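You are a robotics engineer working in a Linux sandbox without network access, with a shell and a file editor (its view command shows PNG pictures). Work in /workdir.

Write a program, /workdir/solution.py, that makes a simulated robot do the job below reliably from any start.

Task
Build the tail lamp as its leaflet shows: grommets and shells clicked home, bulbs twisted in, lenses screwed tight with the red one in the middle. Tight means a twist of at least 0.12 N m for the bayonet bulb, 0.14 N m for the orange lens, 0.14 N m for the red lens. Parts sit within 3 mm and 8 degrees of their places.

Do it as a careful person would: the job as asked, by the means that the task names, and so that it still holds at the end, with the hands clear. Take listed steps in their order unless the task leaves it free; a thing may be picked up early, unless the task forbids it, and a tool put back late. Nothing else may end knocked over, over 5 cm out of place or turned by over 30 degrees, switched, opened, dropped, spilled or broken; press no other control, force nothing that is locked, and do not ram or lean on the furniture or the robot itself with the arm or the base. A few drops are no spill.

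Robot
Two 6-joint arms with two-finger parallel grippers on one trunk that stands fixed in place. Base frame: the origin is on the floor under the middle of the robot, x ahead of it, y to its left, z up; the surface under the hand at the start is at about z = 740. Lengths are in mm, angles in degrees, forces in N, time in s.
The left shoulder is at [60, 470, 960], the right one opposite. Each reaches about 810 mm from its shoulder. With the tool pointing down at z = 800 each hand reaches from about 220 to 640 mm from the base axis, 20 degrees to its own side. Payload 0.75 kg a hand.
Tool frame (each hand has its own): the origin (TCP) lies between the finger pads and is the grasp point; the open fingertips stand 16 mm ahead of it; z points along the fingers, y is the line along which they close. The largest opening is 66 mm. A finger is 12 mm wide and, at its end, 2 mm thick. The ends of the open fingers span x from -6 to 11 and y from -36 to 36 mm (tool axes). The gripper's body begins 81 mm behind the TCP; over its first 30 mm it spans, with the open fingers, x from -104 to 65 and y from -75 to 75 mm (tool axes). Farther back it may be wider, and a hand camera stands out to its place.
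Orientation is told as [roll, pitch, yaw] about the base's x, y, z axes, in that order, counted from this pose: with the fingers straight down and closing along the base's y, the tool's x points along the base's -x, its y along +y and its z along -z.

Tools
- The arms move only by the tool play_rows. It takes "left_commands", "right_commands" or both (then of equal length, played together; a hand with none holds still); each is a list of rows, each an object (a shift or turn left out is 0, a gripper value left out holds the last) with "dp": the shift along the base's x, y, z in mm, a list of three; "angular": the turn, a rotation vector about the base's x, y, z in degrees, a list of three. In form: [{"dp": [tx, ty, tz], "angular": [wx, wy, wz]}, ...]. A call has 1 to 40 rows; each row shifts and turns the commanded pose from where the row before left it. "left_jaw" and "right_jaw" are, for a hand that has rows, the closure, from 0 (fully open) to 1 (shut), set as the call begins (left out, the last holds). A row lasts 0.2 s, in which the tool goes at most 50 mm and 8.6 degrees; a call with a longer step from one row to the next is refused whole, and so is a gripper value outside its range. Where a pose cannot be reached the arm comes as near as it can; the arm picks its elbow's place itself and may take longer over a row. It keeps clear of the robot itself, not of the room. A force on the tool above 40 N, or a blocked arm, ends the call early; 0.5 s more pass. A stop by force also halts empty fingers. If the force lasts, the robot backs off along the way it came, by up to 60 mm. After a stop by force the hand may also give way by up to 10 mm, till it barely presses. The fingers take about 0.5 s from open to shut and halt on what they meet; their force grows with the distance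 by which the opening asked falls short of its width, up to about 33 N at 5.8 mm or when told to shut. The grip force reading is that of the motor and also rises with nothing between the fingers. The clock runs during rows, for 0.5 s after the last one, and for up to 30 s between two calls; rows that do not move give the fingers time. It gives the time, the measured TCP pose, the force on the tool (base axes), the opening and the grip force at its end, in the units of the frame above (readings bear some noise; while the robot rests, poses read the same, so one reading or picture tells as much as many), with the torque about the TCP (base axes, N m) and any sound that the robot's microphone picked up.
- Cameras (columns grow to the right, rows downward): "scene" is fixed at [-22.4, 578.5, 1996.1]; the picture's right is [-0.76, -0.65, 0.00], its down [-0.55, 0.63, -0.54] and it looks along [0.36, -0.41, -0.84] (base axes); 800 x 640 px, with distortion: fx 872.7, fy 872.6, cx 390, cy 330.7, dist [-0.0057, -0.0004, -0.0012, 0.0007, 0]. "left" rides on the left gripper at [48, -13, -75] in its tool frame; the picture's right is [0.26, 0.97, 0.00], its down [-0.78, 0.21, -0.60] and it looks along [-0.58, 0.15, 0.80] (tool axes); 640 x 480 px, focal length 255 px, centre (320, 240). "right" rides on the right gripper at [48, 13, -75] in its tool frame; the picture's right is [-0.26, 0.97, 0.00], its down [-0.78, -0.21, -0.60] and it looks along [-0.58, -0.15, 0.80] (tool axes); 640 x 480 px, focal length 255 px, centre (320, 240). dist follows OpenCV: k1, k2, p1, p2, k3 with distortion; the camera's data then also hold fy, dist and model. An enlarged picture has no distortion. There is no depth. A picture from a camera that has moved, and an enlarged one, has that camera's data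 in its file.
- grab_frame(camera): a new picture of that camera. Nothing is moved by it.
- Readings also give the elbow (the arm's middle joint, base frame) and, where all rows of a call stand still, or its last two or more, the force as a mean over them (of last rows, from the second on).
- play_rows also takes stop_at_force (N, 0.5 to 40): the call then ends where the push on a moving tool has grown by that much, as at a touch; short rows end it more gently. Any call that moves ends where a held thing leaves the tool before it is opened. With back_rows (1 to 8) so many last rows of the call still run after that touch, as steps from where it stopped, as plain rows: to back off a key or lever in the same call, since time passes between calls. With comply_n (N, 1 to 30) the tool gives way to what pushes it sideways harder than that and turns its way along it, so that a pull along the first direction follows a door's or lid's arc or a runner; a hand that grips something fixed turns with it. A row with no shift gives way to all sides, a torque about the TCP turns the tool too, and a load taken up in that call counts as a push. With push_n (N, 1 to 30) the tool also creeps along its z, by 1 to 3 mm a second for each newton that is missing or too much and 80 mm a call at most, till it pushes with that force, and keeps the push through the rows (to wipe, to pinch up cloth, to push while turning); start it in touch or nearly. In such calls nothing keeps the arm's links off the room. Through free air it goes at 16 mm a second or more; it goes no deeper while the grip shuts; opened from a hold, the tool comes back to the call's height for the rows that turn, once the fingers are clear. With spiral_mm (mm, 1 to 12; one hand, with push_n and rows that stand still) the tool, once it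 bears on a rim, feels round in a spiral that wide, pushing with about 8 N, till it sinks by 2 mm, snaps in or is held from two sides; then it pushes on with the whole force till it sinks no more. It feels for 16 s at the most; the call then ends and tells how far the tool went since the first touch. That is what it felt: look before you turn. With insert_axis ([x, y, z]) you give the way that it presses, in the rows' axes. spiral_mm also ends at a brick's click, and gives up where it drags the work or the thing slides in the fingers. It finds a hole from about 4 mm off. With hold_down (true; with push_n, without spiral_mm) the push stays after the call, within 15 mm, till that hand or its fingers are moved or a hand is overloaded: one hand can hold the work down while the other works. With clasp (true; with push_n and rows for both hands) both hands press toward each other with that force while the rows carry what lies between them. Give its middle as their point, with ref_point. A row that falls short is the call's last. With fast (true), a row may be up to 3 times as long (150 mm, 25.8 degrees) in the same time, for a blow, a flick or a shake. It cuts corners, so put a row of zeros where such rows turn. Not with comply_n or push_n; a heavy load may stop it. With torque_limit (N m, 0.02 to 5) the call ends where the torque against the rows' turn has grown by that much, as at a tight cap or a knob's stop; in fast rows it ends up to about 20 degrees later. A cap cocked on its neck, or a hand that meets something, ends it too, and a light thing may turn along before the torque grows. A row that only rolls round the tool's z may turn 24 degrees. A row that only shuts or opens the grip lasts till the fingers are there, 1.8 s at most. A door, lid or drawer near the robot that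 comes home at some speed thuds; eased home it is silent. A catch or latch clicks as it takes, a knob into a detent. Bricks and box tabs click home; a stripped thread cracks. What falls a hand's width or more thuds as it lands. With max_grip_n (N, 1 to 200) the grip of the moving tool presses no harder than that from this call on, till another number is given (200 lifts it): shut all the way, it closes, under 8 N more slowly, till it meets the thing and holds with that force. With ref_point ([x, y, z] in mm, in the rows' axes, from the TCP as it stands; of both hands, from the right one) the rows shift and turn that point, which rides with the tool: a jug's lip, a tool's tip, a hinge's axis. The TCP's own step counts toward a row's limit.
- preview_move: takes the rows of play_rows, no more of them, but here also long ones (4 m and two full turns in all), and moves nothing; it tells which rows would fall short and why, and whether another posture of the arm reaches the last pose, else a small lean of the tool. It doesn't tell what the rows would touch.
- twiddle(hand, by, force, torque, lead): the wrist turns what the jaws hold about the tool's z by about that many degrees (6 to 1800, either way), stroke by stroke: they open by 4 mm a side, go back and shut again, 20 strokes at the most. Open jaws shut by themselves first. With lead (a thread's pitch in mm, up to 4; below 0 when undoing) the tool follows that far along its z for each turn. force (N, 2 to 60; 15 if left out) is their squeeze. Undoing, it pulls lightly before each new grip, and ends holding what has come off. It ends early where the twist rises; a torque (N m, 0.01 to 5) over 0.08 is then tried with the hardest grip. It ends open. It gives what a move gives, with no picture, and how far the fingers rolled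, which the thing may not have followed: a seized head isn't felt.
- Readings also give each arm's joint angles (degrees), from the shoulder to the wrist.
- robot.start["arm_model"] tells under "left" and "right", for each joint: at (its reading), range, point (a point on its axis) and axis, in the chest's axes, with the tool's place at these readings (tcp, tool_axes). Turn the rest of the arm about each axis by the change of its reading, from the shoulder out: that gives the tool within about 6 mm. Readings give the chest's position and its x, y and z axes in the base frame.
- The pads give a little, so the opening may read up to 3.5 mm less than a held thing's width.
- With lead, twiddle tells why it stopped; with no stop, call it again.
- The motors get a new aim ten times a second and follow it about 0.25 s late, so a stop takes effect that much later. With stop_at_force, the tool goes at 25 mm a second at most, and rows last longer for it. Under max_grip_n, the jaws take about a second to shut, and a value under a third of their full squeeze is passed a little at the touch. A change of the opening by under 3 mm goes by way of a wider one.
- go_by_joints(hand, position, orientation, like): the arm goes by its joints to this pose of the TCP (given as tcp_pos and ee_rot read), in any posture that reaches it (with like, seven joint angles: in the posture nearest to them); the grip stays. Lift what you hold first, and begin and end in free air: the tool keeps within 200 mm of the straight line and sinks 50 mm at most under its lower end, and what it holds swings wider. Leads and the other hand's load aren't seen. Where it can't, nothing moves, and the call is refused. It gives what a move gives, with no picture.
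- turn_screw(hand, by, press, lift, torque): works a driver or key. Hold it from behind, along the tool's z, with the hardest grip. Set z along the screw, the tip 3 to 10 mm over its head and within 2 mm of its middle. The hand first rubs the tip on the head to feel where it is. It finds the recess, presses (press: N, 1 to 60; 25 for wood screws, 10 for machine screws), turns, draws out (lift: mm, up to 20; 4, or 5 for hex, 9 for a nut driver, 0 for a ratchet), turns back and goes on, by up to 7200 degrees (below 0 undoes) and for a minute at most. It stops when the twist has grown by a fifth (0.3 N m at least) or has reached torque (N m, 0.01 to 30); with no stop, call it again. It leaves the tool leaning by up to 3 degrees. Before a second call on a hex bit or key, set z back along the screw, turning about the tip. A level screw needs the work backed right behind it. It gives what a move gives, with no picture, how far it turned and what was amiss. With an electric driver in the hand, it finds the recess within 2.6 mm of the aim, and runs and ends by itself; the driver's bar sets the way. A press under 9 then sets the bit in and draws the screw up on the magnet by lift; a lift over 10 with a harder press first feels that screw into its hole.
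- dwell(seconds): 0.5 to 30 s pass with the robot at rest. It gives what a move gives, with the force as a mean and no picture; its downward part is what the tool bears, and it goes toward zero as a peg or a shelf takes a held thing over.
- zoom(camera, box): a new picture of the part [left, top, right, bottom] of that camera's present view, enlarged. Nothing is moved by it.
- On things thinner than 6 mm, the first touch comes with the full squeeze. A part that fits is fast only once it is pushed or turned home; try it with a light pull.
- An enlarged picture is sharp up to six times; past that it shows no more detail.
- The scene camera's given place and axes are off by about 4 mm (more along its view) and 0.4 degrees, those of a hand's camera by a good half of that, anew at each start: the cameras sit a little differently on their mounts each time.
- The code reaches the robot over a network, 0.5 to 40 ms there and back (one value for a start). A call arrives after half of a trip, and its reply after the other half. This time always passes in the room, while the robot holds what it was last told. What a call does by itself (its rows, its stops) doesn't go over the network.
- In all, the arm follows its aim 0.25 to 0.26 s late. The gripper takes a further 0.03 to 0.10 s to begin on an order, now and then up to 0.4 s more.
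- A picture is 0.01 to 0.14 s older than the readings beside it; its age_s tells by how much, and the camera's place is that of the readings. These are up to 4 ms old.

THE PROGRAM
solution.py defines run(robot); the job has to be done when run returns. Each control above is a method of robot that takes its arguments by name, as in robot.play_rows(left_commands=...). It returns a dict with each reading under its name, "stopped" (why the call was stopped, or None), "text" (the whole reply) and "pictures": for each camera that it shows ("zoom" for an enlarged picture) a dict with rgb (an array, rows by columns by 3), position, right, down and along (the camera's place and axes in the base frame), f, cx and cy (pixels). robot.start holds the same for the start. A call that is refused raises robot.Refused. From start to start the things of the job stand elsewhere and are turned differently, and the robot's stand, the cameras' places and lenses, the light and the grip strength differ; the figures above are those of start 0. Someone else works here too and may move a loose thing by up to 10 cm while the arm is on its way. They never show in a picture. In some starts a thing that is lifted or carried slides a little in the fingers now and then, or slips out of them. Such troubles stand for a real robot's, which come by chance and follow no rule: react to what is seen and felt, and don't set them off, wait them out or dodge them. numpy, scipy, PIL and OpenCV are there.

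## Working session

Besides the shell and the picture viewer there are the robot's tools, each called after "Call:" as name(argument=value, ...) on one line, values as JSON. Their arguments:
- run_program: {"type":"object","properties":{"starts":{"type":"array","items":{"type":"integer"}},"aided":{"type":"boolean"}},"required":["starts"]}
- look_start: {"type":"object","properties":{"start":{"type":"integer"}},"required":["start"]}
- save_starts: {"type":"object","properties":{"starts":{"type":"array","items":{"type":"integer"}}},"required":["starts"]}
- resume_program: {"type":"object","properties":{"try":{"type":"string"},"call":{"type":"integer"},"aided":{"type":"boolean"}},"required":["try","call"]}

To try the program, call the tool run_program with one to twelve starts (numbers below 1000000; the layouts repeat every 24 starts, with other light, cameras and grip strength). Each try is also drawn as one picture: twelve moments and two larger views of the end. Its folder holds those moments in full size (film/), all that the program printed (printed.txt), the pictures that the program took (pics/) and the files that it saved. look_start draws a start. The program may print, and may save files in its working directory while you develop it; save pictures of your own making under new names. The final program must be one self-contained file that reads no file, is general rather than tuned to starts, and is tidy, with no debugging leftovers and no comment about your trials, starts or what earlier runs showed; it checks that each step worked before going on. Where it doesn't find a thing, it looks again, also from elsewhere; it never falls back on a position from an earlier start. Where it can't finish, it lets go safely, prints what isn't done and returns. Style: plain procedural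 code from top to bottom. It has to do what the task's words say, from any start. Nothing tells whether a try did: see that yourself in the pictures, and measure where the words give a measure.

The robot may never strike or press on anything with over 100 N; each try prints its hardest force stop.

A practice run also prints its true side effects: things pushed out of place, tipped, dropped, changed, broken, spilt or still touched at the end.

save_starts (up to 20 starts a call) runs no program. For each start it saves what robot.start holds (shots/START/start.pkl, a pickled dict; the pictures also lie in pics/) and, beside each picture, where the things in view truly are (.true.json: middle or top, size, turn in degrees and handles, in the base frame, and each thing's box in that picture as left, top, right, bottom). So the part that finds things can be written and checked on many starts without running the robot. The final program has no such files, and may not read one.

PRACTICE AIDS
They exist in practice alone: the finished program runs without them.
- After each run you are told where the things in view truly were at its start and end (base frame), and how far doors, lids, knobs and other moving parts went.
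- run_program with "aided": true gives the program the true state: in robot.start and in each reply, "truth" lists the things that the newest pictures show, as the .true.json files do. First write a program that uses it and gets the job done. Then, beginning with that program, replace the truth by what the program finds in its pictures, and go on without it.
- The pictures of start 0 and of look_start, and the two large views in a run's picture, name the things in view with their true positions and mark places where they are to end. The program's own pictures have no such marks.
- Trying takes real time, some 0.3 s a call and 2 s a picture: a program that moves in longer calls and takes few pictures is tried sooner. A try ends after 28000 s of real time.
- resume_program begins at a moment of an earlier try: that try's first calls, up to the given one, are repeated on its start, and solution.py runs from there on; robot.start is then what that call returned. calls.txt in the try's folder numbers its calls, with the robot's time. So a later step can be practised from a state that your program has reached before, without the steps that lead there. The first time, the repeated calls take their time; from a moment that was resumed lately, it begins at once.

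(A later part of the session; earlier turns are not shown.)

```bash
cd /workdir; cat src/f_job.py src/dev.py src/xr.py
```

```text
# ---------------------------------------------------------------- handling parts

GRIP, LIGHT_GRIP, FULL_GRIP = 25, 9, 200


def level_over(w):
    """The height at which a thing clears all that stands about."""
    return max([815] + [part.place[2] + part.kind.height + 18 for part in w.loose + w.built])


def leave(w, hand, top):
    """Lifts the fingertips clear of something so high."""
    here = tip_place(w, hand)
    glide(w, hand, np.r_[here[:2], max(top + 22, here[2] + 5)], speed=10)


def let_go(w, hand, gap):
    slacken(w, hand, 3, **jaw(hand, gap))
    w.arm[hand].held = None


def holding(w, hand):
    arm = w.arm[hand]
    return arm.held is not None and arm.gap > arm.held.kind.width - 6


def still_holding(w, hand):
    if not holding(w, hand):
        raise Trouble("the %s slipped out of the fingers" % w.arm[hand].held.kind.name)


def hover(w, plan):
    """Brings the open hand over the part, drawn back so that its camera sees it."""
    hand, part, kind = plan.hand, plan.part, plan.part.kind
    rise = max(part.place[2] + kind.height + 22, 810) - part.place[2] - kind.grip
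    for tilt in np.arange(plan.tilt, plan.tilt - 31, -3):
        back = min(rise * np.tan(np.radians(tilt)), 45) * rz(plan.heading)[:, 0]
        point = part.place + (kind.grip + rise) * UP - back
        if joints_for(w, hand, point, plan.heading, tilt)[4] > 14:
            break
    carry(w, hand, point, plan.heading, tilt, level=level_over(w) + 15, **jaw(hand, OPENING))


def grasp(w, plan):
    """Takes the part of the plan; False if it, or what stands round it, is no longer where it was."""
    hand, part, kind = plan.hand, plan.part, plan.part.kind
    arm = w.arm[hand]
    hover(w, plan)
    place, merit, view = locate(w, hand, part, standing(part))
    P('locate', kind.name, hand, 'tilt', plan.tilt, arm.tilt, place, place - part.place, 'merit %.2f' % merit, truth_of(kind, place))
    if merit < (0.55 if over_plate(w, part.place, 0) else 0.9):
        w.loose = without(w.loose, part)
        take_stock(w, look(w, hand), ALL_KINDS)
        return False
    stand, place = footing(w, view, kind, place)
    part.place, point = np.r_[place[:2], stand], place + kind.grip * UP
    take_stock(w, look(w, hand), KINDS["left" if place[1] > 0 else "right"])
    if clearance(w, hand_shape(open_gap(kind)), point, attitude(plan.heading, plan.tilt)) < -1:
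        return False
    glide(w, hand, point + 9 * UP, lean=(plan.heading, plan.tilt), **jaw(hand, open_gap(kind)))
    approach(w, hand, point, within=0.7)
    P('at part', stand, tip_place(w, hand) - point, arm.load)
    if apart(tip_place(w, hand), point) < 3 and tip_place(w, hand)[2] < point[2] + 2.5:
        slacken(w, hand, 5, **jaw(hand, 0), max_grip_n=GRIP)
        P('shut', arm.gap, tip_place(w, hand) - point, arm.load)
        if abs(arm.gap - kind.width) < 3:
            tcp, axes = true_pose(w.estimate, hand, arm.q)
            arm.held = SimpleNamespace(kind=kind, tip=(place - tcp) @ axes * [1, 0, 1], tilt=arm.tilt, roll=0.0)
            w.loose = without(w.loose, part)
            glide(w, hand, tip_place(w, hand, arm.held.tip) + 22 * UP, arm.held.tip, speed=6)
            return True
        let_go(w, hand, open_gap(kind))
    leave(w, hand, place[2] + kind.height)
    return False


def bring_over(w, hand, goal, rise):
    """Carries the held part upright to so high above goal."""
    held = w.arm[hand].held
    merit, heading, tilt = max((merit - abs(more), heading, held.tilt + more) for more in (0, 2, 4, 6, 9, -3, -6)
                               for merit, heading, _ in [best_hold(w, hand, thing(held.kind, goal), held.tilt + more)])
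    if merit == -np.inf:
        raise Trouble("the %s has turned in the fingers" % held.kind.name)
    carry(w, hand, *reaching(w, hand, goal + rise * UP, heading, tilt, held.tip), held.tip, level=level_over(w))
    still_holding(w, hand)


def line_up(w, hand, point):
    """Brings the held part's underside upright onto point, looking at it till it sits still."""
    arm = w.arm[hand]
    held = arm.held
    for _ in range(3):
        glide(w, hand, point + 6 * UP, held.tip, lean=(arm.heading, held.tilt))
        approach(w, hand, point, held.tip, within=0.5)
        still_holding(w, hand)
        shift = sight_held(w, hand)[0] if held.kind.vague < 0.02 else 0
        if shift < 1.2:
            break
    if shift > 0.3:
        approach(w, hand, point, held.tip, within=0.5)


def sink(w, hand, point, tip, force):
    """Lowers tip to point, or till it bears with this force; gives by how much it fell short."""
    for _ in range(20):
        error = point - tip_place(w, hand, tip)
        P('  sink', -error, w.arm[hand].load, w.arm[hand].gap)
        if error[2] > -0.6 or w.arm[hand].load > force:
            break
        aside = np.linalg.norm(error[:2])
        down = np.clip(error[2], -2.5 if aside < 1 else -1.2, -1.2)
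        nudge(w, hand, np.r_[error[:2] * np.clip(1 - 0.3 / (aside + 1e-6), 0, 0.75), down], tip)
    return -error[2]


def set_down(w, hand, spot):
    """Stands the held part on the table."""
    held = w.arm[hand].held
    bring_over(w, hand, spot, 30)
    sight_held(w, hand)
    line_up(w, hand, spot + 5 * UP)
    sink(w, hand, spot - 1.5 * UP, held.tip, 6)
    let_go(w, hand, open_gap(held.kind))
    w.loose.append(thing(held.kind, spot))
    leave(w, hand, TABLE + held.kind.height)


def fetch(w, kind, goal):
    """Takes up a part of this kind in such a way that it can be put at goal; gives the hand."""
    for _ in range(7):
        if not any(part.kind is kind for part in w.loose):
            for hand in sorted(HANDS, key=lambda hand: hand != w.working):
                if missing(w, kind) > 0:
                    survey(w, hand, [kind], tip_place(w, w.working))
        if not any(part.kind is kind for part in w.loose):
            raise Trouble("no %s was found" % kind.name)
        plan = plan_fetch(w, kind, goal)
        if plan is None:
            raise Trouble("no %s can be reached" % kind.name)
        call_on(w, plan.hand)
        if grasp(w, plan):
            if plan.goal is goal:
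                return plan.hand
            set_down(w, plan.hand, plan.goal)
    raise Trouble("no %s could be picked up" % kind.name)


def insert(w, hand, y):
    """Lowers the held part into its guide, as far as it has to be led, feeling for the way in.

    What goes onto a shell is held lightly, so that it gives way instead of prising the shell off."""
    arm = w.arm[hand]
    held, kind = arm.held, arm.held.kind
    force, stride = (4, 0.8) if kind in (REFLECTOR, BULB) else (6, 1.2)
    leeway = 0.8 if kind is GROMMET else 1.8
    clear = kind.entry + (45 if kind in LENSES else 22)
    bring_over(w, hand, on_plate(w, 0, y, kind.seat), clear - kind.seat)
    if kind in (REFLECTOR, BULB):
        slacken(w, hand, 3, max_grip_n=LIGHT_GRIP)
    for attempt in range(3):
        found = sight_plate(w, look(w, hand, WIDE), (5, 4, 3, 2))
        P('plate %.2f' % found, 'tilt', arm.tilt, 'q', arm.q)
        if sight_held(w, hand)[1] < 0.5:
            raise Trouble("the %s is askew in the fingers" % kind.name)
        line_up(w, hand, on_plate(w, 0, y, kind.entry + 3))
        for step in np.array([(0, 0), (1, 0), (0, 1), (-1, 0), (0, -1), (2, 0), (-2, 0)]) * stride * (1 + attempt / 2):
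            point = on_plate(w, 0, y, kind.free) + rz(arm.heading)[:, :2] @ step
            if step.any():
                P('  feel', step)
                if kind is GROMMET:
                    slacken(w, hand)
                nudge(w, hand, (point - tip_place(w, hand, held.tip)) * [1, 1, 0], held.tip)
            entered = sink(w, hand, point, held.tip, force + attempt) < leeway
            still_holding(w, hand)
            if entered and kind is BULB:
                sight_held(w, hand)
                entered = sink(w, hand, point, held.tip, force + attempt) < leeway
            if entered:
                return
        glide(w, hand, on_plate(w, 0, y, clear), held.tip)
    raise Trouble("the %s does not go in" % kind.name)


def push_till_click(w, hand, tip, snaps):
    while w.snaps == snaps and w.arm[hand].load < 18 and tip_place(w, hand)[2] > PLATE_TOP + 8:
        push(w, hand, 2.5, tip)
        P('  push', tip_place(w, hand, tip) - on_plate(w, 0, 0, 0), w.arm[hand].load)


def check_seated(w, hand, kind, y):
    """Counts a part as built if a close look shows it in its place; gives where it is seen, and how well."""
    part = thing(kind, on_plate(w, 0, y, kind.seat))
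    place, merit, _ = locate(w, hand, part, lambda eye: part_model(kind, eye, kind.sunk))
    P('seated?', kind.name, place - part.place, 'merit %.2f' % merit, truth_of(kind, place))
    if merit - apart(place, part.place) / 10 > 0.86 and abs(place[2] - part.place[2]) < 5:
        part.y = y
        w.built.append(part)
    return place, merit


def built(w, kind, y):
    return next((part for part in w.built if part.kind is kind and part.y == y), None)


def put_in(w, kind, y):
    """Puts one part in its place on the plate, unless a part that is unaccounted for is already there."""
    top = on_plate(w, 0, y, kind.seat + kind.height)
    if not built(w, kind, y) and missing(w, kind) > 0:
        place, merit = check_seated(w, come_above(w, top), kind, y)
        if kind is GROMMET and merit > 0.55 and not built(w, kind, y):
            w.loose.append(thing(kind, np.r_[place[:2], PLATE_TOP]))
    if built(w, kind, y):
        return
    hand = fetch(w, kind, on_plate(w, 0, y, kind.seat))
    snaps = w.snaps
    insert(w, hand, y)
    if kind is SHELL:
        push_till_click(w, hand, w.arm[hand].held.tip, snaps)
    if w.popped and kind in LENSES:
        raise Trouble("a shell came loose under the lens")
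    let_go(w, hand, open_gap(kind))
    leave(w, hand, top[2])
    w.clicked[kind.name, y] = w.snaps > snaps
    check_seated(w, hand, kind, y)
    if not built(w, kind, y):
        raise Trouble("the %s is not in its place" % kind.name)


# ---------------------------------------------------------------- pressing and twisting

def plan_stroke(w, point, spans):
    """The hand, the first heading, the span and the tilt for turning a part at point."""
    ways = [(span - 6 * tilt, hand, bearing(hand, point) + span / 2, span, tilt)
            for span in spans for hand in HANDS for tilt in range(35)]
    for _, hand, first, span, tilt in sorted(ways, reverse=True):
        if all(within_reach(joints_for(w, hand, point + 4 * UP, first - turn, tilt)) for turn in (0, span / 2, span)):
            return hand, first, span, tilt
    raise Trouble("a socket is out of reach")


def come_over(w, hand, point, heading, tilt):
    """Brings the open hand to a point over the plate and takes the plate's bearings anew."""
    call_on(w, hand)
    carry(w, hand, point, heading, tilt, level=level_over(w) + 10, **jaw(hand, OPENING))
    found = sight_plate(w, look(w, hand, WIDE), (5, 4, 3, 2))
    P('over', hand, tilt, 'plate %.2f' % found)


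def come_above(w, top):
    """Brings the hand that can stand most upright there above a part's top; gives the hand."""
    hand, heading, _, tilt = plan_stroke(w, top + 4 * UP, [0])
    come_over(w, hand, top + 40 * UP, heading, tilt)
    return hand


def press(w, part):
    """Presses on a part's top with the fingertips; tells whether it clicked."""
    kind, hand, snaps = part.kind, w.working, w.snaps
    if apart(tip_place(w, hand), part.place) > 15 or w.arm[hand].tilt > 33:
        hand = come_above(w, part.place + kind.height * UP)
    top = on_plate(w, 0, part.y, kind.seat + kind.height)
    glide(w, hand, top + 10 * UP, END, **jaw(hand, {GROMMET.name: 0, SHELL.name: 16.5, REFLECTOR.name: 39.5}[kind.name]))
    approach(w, hand, top + 3 * UP, END)
    sink(w, hand, top - 0.5 * UP, END, 4)
    push_till_click(w, hand, END, snaps)
    leave(w, hand, top[2] + 21 * (kind is REFLECTOR))
    return w.snaps > snaps


def click_home(w, kind, y):
    if not w.clicked.get((kind.name, y)) and not press(w, built(w, kind, y)):
        raise Trouble("the %s did not click" % kind.name)
    w.clicked[kind.name, y] = True


def mend(w, y):
    """Presses home again what was heard to come loose, beginning nearest to y."""
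    for place in sorted(SOCKETS + HOLES, key=lambda place: abs(place - y)) * 2:
        part = built(w, REFLECTOR, place) or built(w, SHELL, place) or built(w, GROMMET, place)
        if w.popped and part and not any(built(w, kind, place) for kind in LENSES):
            press(w, part)
    if w.popped:
        raise Trouble("a part has come loose")


def tighten(w, kind, y):
    """Turns a part clockwise, stroke by stroke and bearing down lightly, till it resists enough."""
    spans, strokes, stride, pitch, torque = ((110, 100), 3, 10, 0, 0.2) if kind is BULB else ((150, 120, 100, 80), 12, 15, 2, 0.235)
    height, gap = kind.seat + kind.grip + (kind is BULB), min(2 * kind.radius + 9, OPENING)
    hand, first, span, tilt = plan_stroke(w, on_plate(w, 0, y, height), spans)
    arm = w.arm[hand]
    come_over(w, hand, on_plate(w, 0, y, kind.seat + kind.height + 22), first, tilt)
    point = on_plate(w, 0, y, height)
    twists = [0, 0]
    for stroke in range(strokes):
        glide(w, hand, point + (3 if stroke else 8) * UP, lean=(first, tilt), **jaw(hand, gap))
        approach(w, hand, point, within=0.5)
        slacken(w, hand, 5, **jaw(hand, 0), max_grip_n=GRIP)
        P(' shut', tip_place(w, hand) - point, arm.gap, arm.load, REC.last[hand + '_grasp_force'])
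        if abs(arm.gap - kind.width) > 3:
            raise Trouble("the %s is not in its socket" % kind.name)
        tcp, axes = true_pose(w.estimate, hand, arm.q)
        tip = (point - tcp) @ axes * [1, 0, 1]
        axis, turn = tip_place(w, hand, tip), 0
        while turn < span and np.mean(twists[-2:]) < torque:
            turn = min(turn + (stride if twists[-1] < 0.13 else 6), span)
            squeeze = dict(jaw(hand, 0), max_grip_n=FULL_GRIP) if kind is BULB and twists[-1] > 0.1 else {}
            glide(w, hand, axis - pitch * turn / 360 * UP, tip, lean=(first - turn, tilt), lead=yielding(w, hand, 4.5),
                  **squeeze)
            twists.append(arm.twist)
            P('  turn', turn, tip_place(w, hand, tip) - axis, arm.load, REC.last[hand + '_grasp_force'], arm.twist)
        let_go(w, hand, gap)
        if np.mean(twists[-2:]) >= torque:
            leave(w, hand, point[2] - kind.grip + kind.height)
            return
    raise Trouble("the %s does not get tight" % kind.name)


# ---------------------------------------------------------------- the job

def free_hand(w):
    """Gets the working hand clear and empty after a mishap."""
    hand = w.working
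    arm, place = w.arm[hand], tip_place(w, hand)
    if not holding(w, hand):
        let_go(w, hand, min(arm.gap + 10, OPENING))
    glide(w, hand, np.r_[place[:2], max(place[2], level_over(w) + 15 + 45 * holding(w, hand))], speed=10)
    take_aim(w, hand)
    if holding(w, hand):
        kind, tilt = arm.held.kind, arm.held.tilt
        spots = free_spots(w, kind) or [np.array([300.0, 0.0, TABLE])]
        set_down(w, hand, max(spots, key=lambda spot: best_hold(w, hand, thing(kind, spot), tilt)[0]))


def persist(w, step, kind, y):
    """Does a step, and tries it afresh after a mishap."""
    for attempt in range(4):
        try:
            if attempt:
                study(w, kind)
                free_hand(w)
                mend(w, y)
            step(w, kind, y)
            return mend(w, y)
        except Trouble as trouble:
            P('TROUBLE', trouble)
            if attempt == 3:
                raise


def prepare(w):
    """Calibrates both arms on the plate and finds the parts."""
    for hand in HANDS:
        take_aim(w, hand)
    for hand in HANDS[::-1]:
        call_on(w, hand)
        calibrate(w, hand)
    P(w.estimate)
    for hand, centre in (("left", (440, 290)), ("right", (500, -240))):
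        survey(w, hand, KINDS[hand], np.array(centre))
    P([(t.kind.name, t.place[:2].round().tolist(), round(float(t.merit), 2)) for t in w.loose])


def withdraw(w):
    """Puts down what is still held and takes the hand away."""
    for move in (free_hand, free_hand, lambda w: park(w, w.working)):
        try:
            if w.arm[w.working].held or move is not free_hand:
                move(w)
        except (Trouble, w.robot.Refused) as trouble:
            print("While withdrawing:", trouble)


def leaflet():
    """The steps in the leaflet's order: what to do, with which kind of part, and where on the plate."""
    lenses = list(zip((ORANGE_LENS, RED_LENS, ORANGE_LENS), SOCKETS))
    return ([(step, GROMMET, y) for y in HOLES[::-1] for step in (put_in, click_home)]
            + [(put_in, kind, y) for kind in (SPRING, DISC) for y in SOCKETS[::-1]]
            + [(step, SHELL, y) for y in SOCKETS[::-1] for step in (put_in, click_home)]
            + [(put_in, kind, y) for kind in (REFLECTOR, BULB) for y in SOCKETS]
            + [(tighten, BULB, y) for y in SOCKETS]
            + [(put_in, kind, y) for kind, y in lenses]
            + [(tighten, kind, y) for kind, y in lenses[::-1]])


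def run(robot):
    w, to_do = new_world(robot), leaflet()
    w, to_do = resumed(robot, w, to_do)  # DEV
    try:
        if not RESUME:  # DEV
            prepare(w)  # DEDENT
        while to_do:
            snapshot(w, *to_do[0])  # DEV
            persist(w, *to_do[0])
            to_do.pop(0)
        print("The tail lamp is built.")
        P('ALL DONE')
    except (Trouble, robot.Refused) as trouble:
        print("Stopped:", trouble)
        for step, kind, y in to_do:
            side = "left" if y > 0 else "right" if y < 0 else "middle"
            print("Not done: %s the %s %s" % (step.__name__.replace("_", " "), side, kind.name))
    withdraw(w)


# ---- development harness
import pickle, traceback, sys, time, os, copy
np.set_printoptions(precision=1, suppress=True, linewidth=200)
LOG, VIEWS, SNAP, TRUE = [], [], {}, {}
RESUME = globals().get('RESUME')
class Rec:
    def __init__(s, robot): s._r = robot; s.start = s.last = robot.start; s.Refused = robot.Refused; s.n = 0; s.t = 0; s.truth = robot.start.get('truth', [])
    def __getattr__(s, name):
        def call(**kw):
            r = getattr(s._r, name)(**kw); s.n += 1; s.t = r.get('time', s.t); s.truth = r.get('truth', s.truth); s.last = r if 'left_grasp_force' in r else s.last
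            LOG.append((s.n, name, {k: (len(v) if k.endswith('commands') else v) for k, v in kw.items()}, {k: v for k, v in r.items() if k not in ('pictures', 'text', 'truth')}))
            if r.get('stopped'): P('STOPPED', r['stopped'])
            if r.get('heard'): P('HEARD', r['heard'])
            return r
        return call
def P(*a):
    print('[%d %.0fs]' % (REC.n, REC.t), *a, file=OUT, flush=True)
def truth_of(kind, place):
    word = dict(grommet='mount', spring='coil', shell='holder', reflector='chrome', bulb='bayonet').get(kind.name, kind.name.replace('rivet disc', 'brown'))
    T = sorted([t for t in REC.truth if t['name'].startswith(word)], key=lambda t: apart(np.array(t['centre']), place))
    return 'TRUE %s tilt %s' % (T[0]['centre'], T[0]['tilt']) if T else ''
def snapshot(w, step, kind, y):
    index = [(a, b.name, c) for a, b, c in leaflet()].index((step, kind.name, y))
    d = copy.copy(w); d.robot = None; SNAP[index] = (REC.n, pickle.dumps(d))
    P('==== STEP', index, step.__name__, kind.name, y)
def resumed(robot, w, to_do):
    if not RESUME: return w, to_do[:globals().get('LAST')]
    n, blob = pickle.load(open('/workdir/runs/%s/log.pkl' % RESUME[0], 'rb'))[2][RESUME[1]]
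    w = pickle.loads(blob); w.robot = robot; robot.n = n; K = {k.name: k for k in ALL_KINDS}
    for p in w.loose + w.built: p.kind = K[p.kind.name]
    if not hasattr(w, 'clicked'): w.clicked = {(p.kind.name, p.y): p.clicked for p in w.built}
    if 'patch' in globals(): patch(w)
    return w, to_do[RESUME[1]:globals().get('LAST')]
def study(w, kind):
    if missing(w, kind) > 0 and not holding(w, w.working):
        look(w, w.working)
        P('LOST', kind.name, tip_place(w, w.working), [(t['name'], t['centre'], t['tilt'], t['yaw']) for t in REC.truth if t['tilt'] > 3 or t['name'].split()[-1] == kind.name.split()[-1]])
_look = look
def look(w, hand, box=None):
    v = _look(w, hand, box); held = w.arm[hand].held
    VIEWS.append(dict(n=REC.n, hand=hand, gap=v.gap, f=v.f, centre=v.centre, q=v.q, box=box, estimate=w.estimate.copy(), truth=REC.truth, tag=TRUE.get('tag'),
                      held=held and (held.kind.name, held.tip.copy(), held.tilt, held.roll), built=[(p.kind.name, p.place) for p in w.built], loose=[(p.kind.name, p.place) for p in w.loose],
                      png=cv2.imencode('.jpg', v.rgb, [1, 97, cv2.IMWRITE_JPEG_SAMPLING_FACTOR, cv2.IMWRITE_JPEG_SAMPLING_FACTOR_444])[1], mount=w.arm[hand].mount, caller=[f.name for f in traceback.extract_stack()[-5:-1]]))
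    return v
_job = globals().get('job') or run
def run(robot):
    global OUT, REC
    OUT = open('notes.txt', 'w'); REC = Rec(robot)
    try:
        _job(REC)
    except Exception:
        traceback.print_exc(file=OUT); print(traceback.format_exc().splitlines()[-1])
    pickle.dump((LOG, VIEWS, SNAP), open('log.pkl', 'wb'))
if RESUME: new_world = lambda robot: None
RESUME=('030_start46',2); LAST=4
def patch(w):
    w.loose=[p for p in w.loose if p.kind is not GROMMET]; w.working='left'
    note(w,w.robot.start); a=w.arm['left']; a.heading,a.tilt=bearing('left',a.pose[0]),2
    axes=true_pose(w.estimate,'left',a.q)[1]; a.heading=np.degrees(np.arctan2(-axes[0,1],axes[1,1]))
    take_aim(w,'left'); take_aim(w,'right')
```

```bash
cd /workdir; diff -r src_033 src | head -250; cat tmp/lib.py; cat tmp/top1.py
```

```text
diff -r src_033/b_vision.py src/b_vision.py
112,113c112,113
<     along = pixels(view, points + 0.05 * samples[:, 3:6] @ pose[1].T) - at
<     normal = np.c_[along[:, 1], -along[:, 0]] / (np.linalg.norm(along, axis=1)[:, None] + 1e-12)
---
>     way = pixels(view, points + 0.05 * samples[:, 3:6] @ pose[1].T) - at
>     normal = np.c_[way[:, 1], -way[:, 0]] / (np.linalg.norm(way, axis=1)[:, None] + 1e-12)
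diff -r src_033/c_parts.py src/c_parts.py
8a9
> #   toppled: by how much it leans once it has fallen over, and how high the middle of its underside then lies
15c16
<     sunk=4.5, vague=0.01, count=2, colour=[(0, 0.6), (-0.15, 0.15), (-0.2, 0.2)])
---
>     sunk=4.5, vague=0.01, count=2, toppled=(41, 4), colour=[(0, 0.6), (-0.15, 0.15), (-0.2, 0.2)])
17c18
<     name="spring", radius=8.7, height=14, width=15.7, grip=8, stands=(748,), entry=12, free=7.5, seat=3.8,
---
>     name="spring", radius=8.7, height=14, width=15.7, grip=8, stands=(748,), entry=12, free=6, seat=3.8,
19c20
<     sunk=0, vague=0.04, count=3, colour=[(0.2, 1.2), (-0.1, 0.25), (-0.1, 0.45)])
---
>     sunk=0, vague=0.04, count=3, toppled=(90, 8.5), colour=[(0.2, 1.2), (-0.1, 0.25), (-0.1, 0.45)])
23c24
<     sunk=0, vague=0.005, count=3, colour=[(0.1, 1.1), (0.08, 0.6), (-0.1, 0.45)])
---
>     sunk=0, vague=0.005, count=3, toppled=None, colour=[(0.1, 1.1), (0.08, 0.6), (-0.1, 0.45)])
28c29
<     sunk=3, vague=0.005, count=3, colour=[(0.2, 1.4), (-0.12, 0.2), (-0.12, 0.3)])
---
>     sunk=3, vague=0.005, count=3, toppled=(90, 15.5), colour=[(0.2, 1.4), (-0.12, 0.2), (-0.12, 0.3)])
30c31
<     name="reflector", radius=21.5, height=14, width=41.3, grip=10, stands=(TABLE,), entry=39, free=35, seat=27,
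---
>     name="reflector", radius=21.5, height=14, width=41.3, grip=10, stands=(TABLE,), entry=39, free=37, seat=27,
32c33,34
<     tubes=[(20.5, 21.3, 0, 13.5)], sunk=0, vague=0.005, count=3, colour=[(0.35, 1.6), (-0.1, 0.1), (-0.15, 0.15)])
---
>     tubes=[(20.5, 21.3, 0, 13.5)],
>     sunk=0, vague=0.005, count=3, toppled=None, colour=[(0.35, 1.6), (-0.1, 0.1), (-0.15, 0.15)])
36c38,39
<     tubes=[(-1, 7.2, 0, 16.8)], sunk=15, vague=0.015, count=3, colour=[(0.65, 1.5), (-0.08, 0.16), (-0.1, 0.35)])
---
>     tubes=[(-1, 7.2, 0, 16.8)],
>     sunk=15, vague=0.015, count=3, toppled=(85, 7.5), colour=[(0.65, 1.5), (-0.08, 0.16), (-0.1, 0.35)])
40c43
<     sunk=4, vague=0.005, count=2, colour=[(0.3, 1.1), (0.35, 1.0), (0.6, 4)])
---
>     sunk=4, vague=0.005, count=2, toppled=(90, 28), colour=[(0.3, 1.1), (0.35, 1.0), (0.6, 4)])
48,49c51,62
< def thing(kind, place):
<     return SimpleNamespace(kind=kind, place=np.array(place, float), merit=2.0)
---
> def thing(kind, place, toward=0.0, lean=0.0):
>     """A part with the middle of its underside at place, and its top leaning toward some heading."""
>     return SimpleNamespace(kind=kind, place=np.array(place, float), toward=toward, lean=lean, merit=2.0)
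> 
> 
> def axes_of(part):
>     return rz(part.toward) @ ry(part.lean)
> 
> 
> def along(part, height):
>     """The point of a part's axis so far from its underside."""
>     return part.place + height * axes_of(part)[:, 2]
64,66c77,79
<     along = points.mean(0) - eye
<     axes = np.linalg.svd(along[None])[2]
<     flat = (points - eye) @ axes[1:].T / ((points - eye) @ along)[:, None] * (along @ along)
---
>     ray = points.mean(0) - eye
>     axes = np.linalg.svd(ray[None])[2]
>     flat = (points - eye) @ axes[1:].T / ((points - eye) @ ray)[:, None] * (ray @ ray)
diff -r src_033/d_plan.py src/d_plan.py
29,30c29,31
<         if 8 < apart(other.place, point) < 190:
<             aside = np.linalg.norm(points[:, :2] - other.place[:2], axis=1) - other.kind.radius
---
>         middle = along(other, other.kind.grip)
>         if 8 < apart(middle, point) < 190:
>             aside = np.linalg.norm(points[:, :2] - middle[:2], axis=1) - other.kind.radius
39,41c40,42
< def best_heading(w, hand, kind, place, tilt):
<     """The merit and the heading of the best way to hold a part at this place with this tilt."""
<     point, shape = place + kind.grip * UP, hand_shape(open_gap(kind))
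---
> def best_heading(w, hand, kind, point, tilt, headings=None):
>     """The merit and the heading of the best way to pinch a part at this point with this tilt."""
>     shape, ahead = hand_shape(open_gap(kind)), bearing(hand, point)
43,45c44,45
<     for swing in sorted(range(-90, 91, 10), key=abs):
<         heading = bearing(hand, point) + swing
<         poses = [joints_for(w, hand, point + rise * UP, heading, tilt + more) for rise, more in ((0, 0), (0, -1), (45, -2))]
---
>     for swing in sorted(range(-90, 91, 10) if headings is None else around(np.array(headings) - ahead), key=abs):
>         poses = [joints_for(w, hand, point + rise * UP, ahead + swing, tilt + more) for rise, more in ((0, 0), (0, -1), (45, -2))]
48c48
<             room = clearance(w, shape, point, attitude(heading, tilt))
---
>             room = clearance(w, shape, point, attitude(ahead + swing, tilt))
50c50
<                 best = max(best, (min(2 * room - 8, 4 + room / 3, 9) + ease, heading))
---
>                 best = max(best, (min(2 * room - 8, 4 + room / 3, 9) + ease, ahead + swing))
53a54,59
> def best_hold(w, hand, part, tilt):
>     """The merit, the heading and the tilt for taking a part so that it is upright when the hand has this tilt."""
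>     ways = [([part.toward], tilt - part.lean), ([part.toward + 180], tilt + part.lean)] if part.lean else [(None, tilt)]
>     return max((*best_heading(w, hand, part.kind, along(part, part.kind.grip), lean, headings), lean) for headings, lean in ways)
> 
> 
57c63
<     for tilt in range(2, 66, 3):
---
>     for tilt in sorted(range(-46 if any(part.lean for part in parts) else 2, 66, 3), key=abs):
59c65
<             cost = tilt / 5 + 0.5 * (hand != w.working)
---
>             cost = abs(tilt) / 5 + 0.5 * (hand != w.working)
61c67
<             at_goal = best_heading(w, hand, parts[0].kind, goal, tilt)[0] if least < 9 else -np.inf
---
>             at_goal = best_hold(w, hand, thing(parts[0].kind, goal), tilt)[0] if least < 9 else -np.inf
63c69
<                 merit, heading = best_heading(w, hand, part.kind, part.place, tilt)
---
>                 merit, heading, lean = best_hold(w, hand, part, tilt)
66c72
<                     best = SimpleNamespace(merit=least - cost, hand=hand, part=part, heading=heading, tilt=tilt, goal=goal)
---
>                     best = SimpleNamespace(merit=least - cost, hand=hand, part=part, heading=heading, tilt=lean, goal=goal)
diff -r src_033/f_job.py src/f_job.py
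83c83
<                                for merit, heading in [best_heading(w, hand, held.kind, goal, held.tilt + more)])
---
>                                for merit, heading, _ in [best_hold(w, hand, thing(held.kind, goal), held.tilt + more)])
334c334
<         set_down(w, hand, max(spots, key=lambda spot: best_heading(w, hand, kind, spot, tilt)[0]))
---
>         set_down(w, hand, max(spots, key=lambda spot: best_hold(w, hand, thing(kind, spot), tilt)[0]))
import sys,pickle,glob,time,os; sys.path.insert(0,'/workdir')
for f in ('a_base','b_vision','c_parts','d_plan','e_find'): exec(open(f'/workdir/src/{f}.py').read())
np.set_printoptions(precision=2,suppress=True,linewidth=200)
NM = {'coil': SPRING, 'brown': DISC, 'holder': SHELL, 'chrome': REFLECTOR, 'bayonet': BULB, 'orange': ORANGE_LENS, 'red': RED_LENS, 'mounting': GROMMET}
def load(d):
    L,V,S=pickle.load(open(f'/workdir/runs/{d}/log.pkl','rb')); out=[]
    for e in V:
        w=SimpleNamespace(estimate=e['estimate'],arm={e['hand']:SimpleNamespace(mount=e['mount'],q=e['q'],gap=e['gap'])},loose=[],built=[])
        v=SimpleNamespace(**e); v.w=w; v.d=d; out.append(v)
    return L,out,S
def prep(v):
    v.rgb=cv2.imdecode(v.png,1); v.image=cv2.GaussianBlur(v.rgb.astype(np.float32),(0,0),0.7); v.mask=finger_mask(v.w,v); v.cam=camera_pose(v.w,v.estimate,v); return v
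def draw(v,samples,pose,reach=3,size=400,half=None):
    at,normal,sight=projected(v,samples,pose); im=v.rgb[...,::-1].copy()
    off,wt=find_edges(v,at,normal,samples[:,9],reach)
    c=(at.min(0)+at.max(0))/2; h=half or (at.max(0)-at.min(0)).max()/2*1.15; s=size/2/h
    M=np.array([[s,0,size/2-s*c[0]],[0,s,size/2-s*c[1]]]); im=cv2.warpAffine(im,M,(size,size),flags=cv2.INTER_CUBIC)
    im=(255*(im/255.)**0.75).astype(np.uint8)
    for a,k,o,t in zip(at,sight,off,wt):
        if k: cv2.circle(im,tuple(((M@np.r_[a,1])*16).astype(int)),16,(0,255,0) if t>.2 and abs(o)<reach/2 else (0,0,255),-1,cv2.LINE_AA,4)
    return im
def label(im,s,y=14): cv2.putText(im,s,(3,y),0,0.45,(0,255,255),1); return im
def mosaic(ims,n,f):
    ims=list(ims)
    while len(ims)%n: ims.append(np.zeros_like(ims[0]))
    cv2.imwrite(f,np.vstack([np.hstack(ims[i:i+n]) for i in range(0,len(ims),n)]))
def truths(V):
    T = []
    for v in V:
        for t in v.truth:
            k = NM.get(t['name'].split()[0])
            if k and not any(np.linalg.norm(u.place[:2] - t['centre'][:2]) < 3 and u.kind is k for u in T): T.append(thing(k, np.r_[t['centre'][:2], k.stands[0]]))
    B = sorted([t.place for t in T if t.kind is BULB], key=lambda p: -p[1]); dd = B[-1] - B[0]; dd *= 45 / np.linalg.norm(dd)
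    for i in range(2, 5):
        p = B[0] + i * dd
        if not any(np.linalg.norm(u.place[:2] - p[:2]) < 9 for u in T): T.append(thing(BULB if i < 3 else GROMMET, np.r_[p[:2], 744 if i < 3 else 750]))
    return T
exec(open('/workdir/tmp/lib.py').read())
import json
src=open('/workdir/tmp/plan.py').read(); exec(src[src.index('def layout'):src.index("if __name__")])
rng=np.random.default_rng(int(sys.argv[1]))
for k in (GROMMET,SPRING,SHELL,BULB,RED_LENS):
    out=[]
    while len(out)<24:
        s=rng.integers(24); order=[GROMMET,SPRING,DISC,SHELL,REFLECTOR,BULB,RED_LENS,ORANGE_LENS]
        L=layout(s); src_=[p for p in L if p.kind is k][0]
        w=SimpleNamespace(estimate=np.r_[np.zeros(32),495,25,766,0],loose=[p for p in L if order.index(p.kind)>order.index(k)],built=[thing(kk,[495,25+y,766+kk.seat]) for kk in order[1:order.index(k)] for y in SOCKETS],working='right'); w.holders=[p.place for p in L if p.kind.stands[0]>TABLE]
        f=rng.random(); c=src_.place*(1-f)+np.array([495,25,0])*f+np.r_[rng.normal(0,50,2),0]; c[2]=TABLE+k.toppled[1]
        p=thing(k,c,rng.uniform(0,360),k.toppled[0]); m=along(p,k.height/2)
        if over_plate(w,m,k.radius+8) or any(apart(m,o.place)<o.kind.radius+k.radius+8 for o in w.loose): continue
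        w.loose.append(p); g=on_plate(w,0,0,k.seat); t0=time.time(); c=plan_fetch(w,k,g)
        out.append('-' if not c else 'a' if c.part is not p else 'D' if c.goal is g else 'r')
    print(k.name,''.join(sorted(out)),flush=True)
```

```bash
cd /workdir; for s in 52 50 46; do echo "== $s"; sed -n '/==== STEP 2 /,/==== STEP 3 /p' runs/033_start$s/notes.txt | grep -v carried | cut -c1-190 | head -28; done; ls runs | tail -15
```

```text
== 52
[76 124s] ==== STEP 2 put_in grommet 136.0
[78 128s] locate grommet right tilt 2 2 [ 427.8 -300.1  750.2] [-0.4  0.5  0.2] merit 1.55 
[84 134s] at part 750 [-0.1 -0.3  0.5] 1.9
[85 136s] shut 21.0 [-0.  -0.1  0.6] -1.1
[88 143s] held grommet near [ 0.5 -0.3  0.1 -1.2  0.9] 0.002 1.36 far [ 0.1 -0.2  0.8 -1.4  0.9] -0.005 1.40
[94 148s] held grommet near [-0.   0.   0.1 -0.2  0.6] 0.002 1.43 far [-0.1  0.1  0.3 -0.4  0.5] -0.000 1.44
[94 148s]   sink [ 0.2 -0.2  6.1] 1.4 21.0
[95 149s]   sink [0.9 0.7 5.3] -0.6 21.0
[96 150s]   sink [-1.  -1.8  3.6] 1.5 21.0
[97 151s]   sink [0.7 1.3 3.4] 2.6 21.0
[98 152s]   sink [-0.6 -0.3  2.7] 1.7 21.0
[99 153s]   sink [0.6 1.2 2.5] 4.2 21.0
[100 153s]   sink [0.6 1.2 2.5] 4.1 21.0
[101 154s]   sink [0.7 1.4 2.4] 10.6 21.0
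[106 168s] locate grommet left tilt 2 2 [362.3  25.5 740.1] [-7.7 -4.5  0.1] merit 0.02 
[188 336s] TROUBLE no grommet was found
[189 336s] LOST grommet [ 250.9 -487.5  933.1] []
[195 346s] over left 0 plate 0.82
[196 346s] seated? grommet [-4.8  8.1  2. ] merit 0.34 
[277 521s] TROUBLE no grommet was found
[278 521s] LOST grommet [ 620.8 -487.5  930.6] []
[284 534s] over left 0 plate 0.80
[285 534s] seated? grommet [-5.1  5.5 -0.5] merit 0.27 
[366 705s] TROUBLE no grommet was found
[367 705s] LOST grommet [ 620.9 -488.   930.6] []
[373 718s] over left 0 plate 0.80
[374 718s] seated? grommet [-5.   5.4 -0.4] merit 0.25 
[455 896s] TROUBLE no grommet was found
== 50
[74 123s] ==== STEP 2 put_in grommet 136.0
[76 127s] locate grommet right tilt 2 2 [ 430.4 -323.3  749.4] [ 1.   1.3 -0.6] merit 1.43 
[82 134s] at part 750 [-0.3 -0.4 -0.1] 1.5
[83 136s] shut 20.5 [ 0.4  0.  -0.1] 3.1
[86 143s] held grommet near [ 1.9 -0.4 -0.1 -1.6  1.1] -0.001 1.35 far [ 1.6 -0.3  0.6 -1.9  1.1] -0.006 1.42
[93 149s] held grommet near [-0.   0.  -0.  -0.3  0.5] -0.000 1.38 far [-0.   0.  -0.  -0.4  0.5] -0.000 1.39
[93 149s]   sink [-0.1 -0.6  2.7] 1.2 20.5
[94 150s]   sink [0.9 1.  4.2] 1.3 20.5
[95 151s]   sink [ 0.3 -0.2  3.3] 0.8 20.5
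[96 152s]   sink [ 0.2 -0.   2.6] 3.2 20.5
[97 153s]   sink [0.5 0.3 2.6] 6.6 20.5
[102 167s] locate grommet left tilt 2 2 [370.3  28.9 740.3] [ 0.3 -1.1  0.3] merit 1.58 
[110 175s] at part 740.0 [-0.3  0.6 -2.1] 0.5
[111 177s] shut 20.5 [ 0.5  0.5 -1.9] -0.4
[114 182s] plate 0.96 tilt 2 q [35.3 45.1 68.8 -0.4 63.8 -1.9]
[115 182s] held grommet near [-0.4  0.3  0.1 -1.4 -1.2] 0.002 1.41 far [-0.7  0.2  0.6 -1.5 -1.1] -0.003 1.41
[122 189s] held grommet near [-0.1 -0.1  0.1  0.3 -0.1] 0.004 1.22 far [-0.3 -0.1  0.5  0.2 -0.1] 0.001 1.22
[122 189s]   sink [-0.2  0.6  3.7] 1.8 20.5
[123 190s]   sink [ 0.8 -0.6  3.2] 1.5 20.5
[124 191s]   sink [ 1.8 -1.1  2.5] 7.1 20.5
[124 191s]   feel [1.2 0. ]
[126 192s]   sink [-0.   0.3  1.9] 0.5 20.5
[127 193s]   sink [-0.   0.1  1.8] 1.2 20.5
[128 194s]   sink [-0.   0.1  1.7] 2.1 20.5
[129 194s]   sink [-0.1  0.2 -1.7] 1.3 20.5
[132 197s] seated? grommet [ 0.3 -0.5  0.7] merit 1.43 
[132 197s] ==== STEP 3 click_home grommet 136.0
== 46
[71 121s] ==== STEP 2 put_in grommet 136.0
[73 125s] locate grommet right tilt 2 2 [ 388.4 -249.5  750.3] [2.  2.2 0.3] merit 1.64 
[78 131s] at part 750 [ 0.2  0.6 -0.2] 1.3
[79 133s] shut 20.4 [ 0.1  0.3 -0.5] 0.3
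[82 139s] held grommet near [ 1.1 -0.3 -0.1 -1.7  0.4] -0.003 1.40 far [ 1.  -0.3  0.1 -1.8  0.3] -0.006 1.41
[89 146s] held grommet near [ 0.   0.  -0.1 -0.2  0.4] -0.003 1.44 far [ 0.1  0.  -0.2 -0.3  0.4] -0.002 1.44
[89 146s]   sink [ 0.6 -0.5  5.5] 0.6 20.4
[90 147s]   sink [ 0.8 -0.1  5. ] 0.9 20.4
[91 148s]   sink [0.3 1.9 3.7] 4.3 20.4
[92 148s]   sink [0.5 1.9 3.8] 6.5 20.4
[97 162s] locate grommet left tilt 2 2 [369.5  30.1 741.4] [-0.5  0.1  1.4] merit 1.57 
[103 170s] at part 740.0 [ 0.5 -0.3 -0.3] 0.8
[104 171s] shut 20.5 [ 1.  -0.3 -0.2] 0.6
[107 177s] plate 0.94 tilt 2 q [35.3 46.  66.3 -1.1 67.1  2.2]
[108 177s] held grommet near [ 0.5  0.3  0.2 -1.4 -1.2] 0.006 1.40 far [-0.2  0.1  1.6 -1.1 -1.1] -0.006 1.42
[116 184s] held grommet near [-0.1 -0.   0.2 -0.3 -0.3] 0.006 1.33 far [-0.3 -0.   0.7 -0.5 -0.3] 0.002 1.34
[116 184s]   sink [ 0.3 -0.3  6.4] 0.4 20.5
[117 185s]   sink [ 0.  -0.4  5.2] 1.8 20.5
[118 186s]   sink [ 0.1 -0.1  2.6] 0.4 20.5
[119 187s]   sink [ 0.8 -0.4  0.7] 1.5 20.5
[120 188s]   sink [ 0.6 -0.3 -1.2] 0.8 20.5
[123 191s] seated? grommet [-0.  -0.2  0.6] merit 1.41 
[123 191s] ==== STEP 3 click_home grommet 136.0
031_start46
032_start46
033_start25
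033_start37
033_start45
033_start46
033_start48
033_start49
033_start50
033_start51
033_start52
033_start53
033_start54
033_start55
034_start52
```

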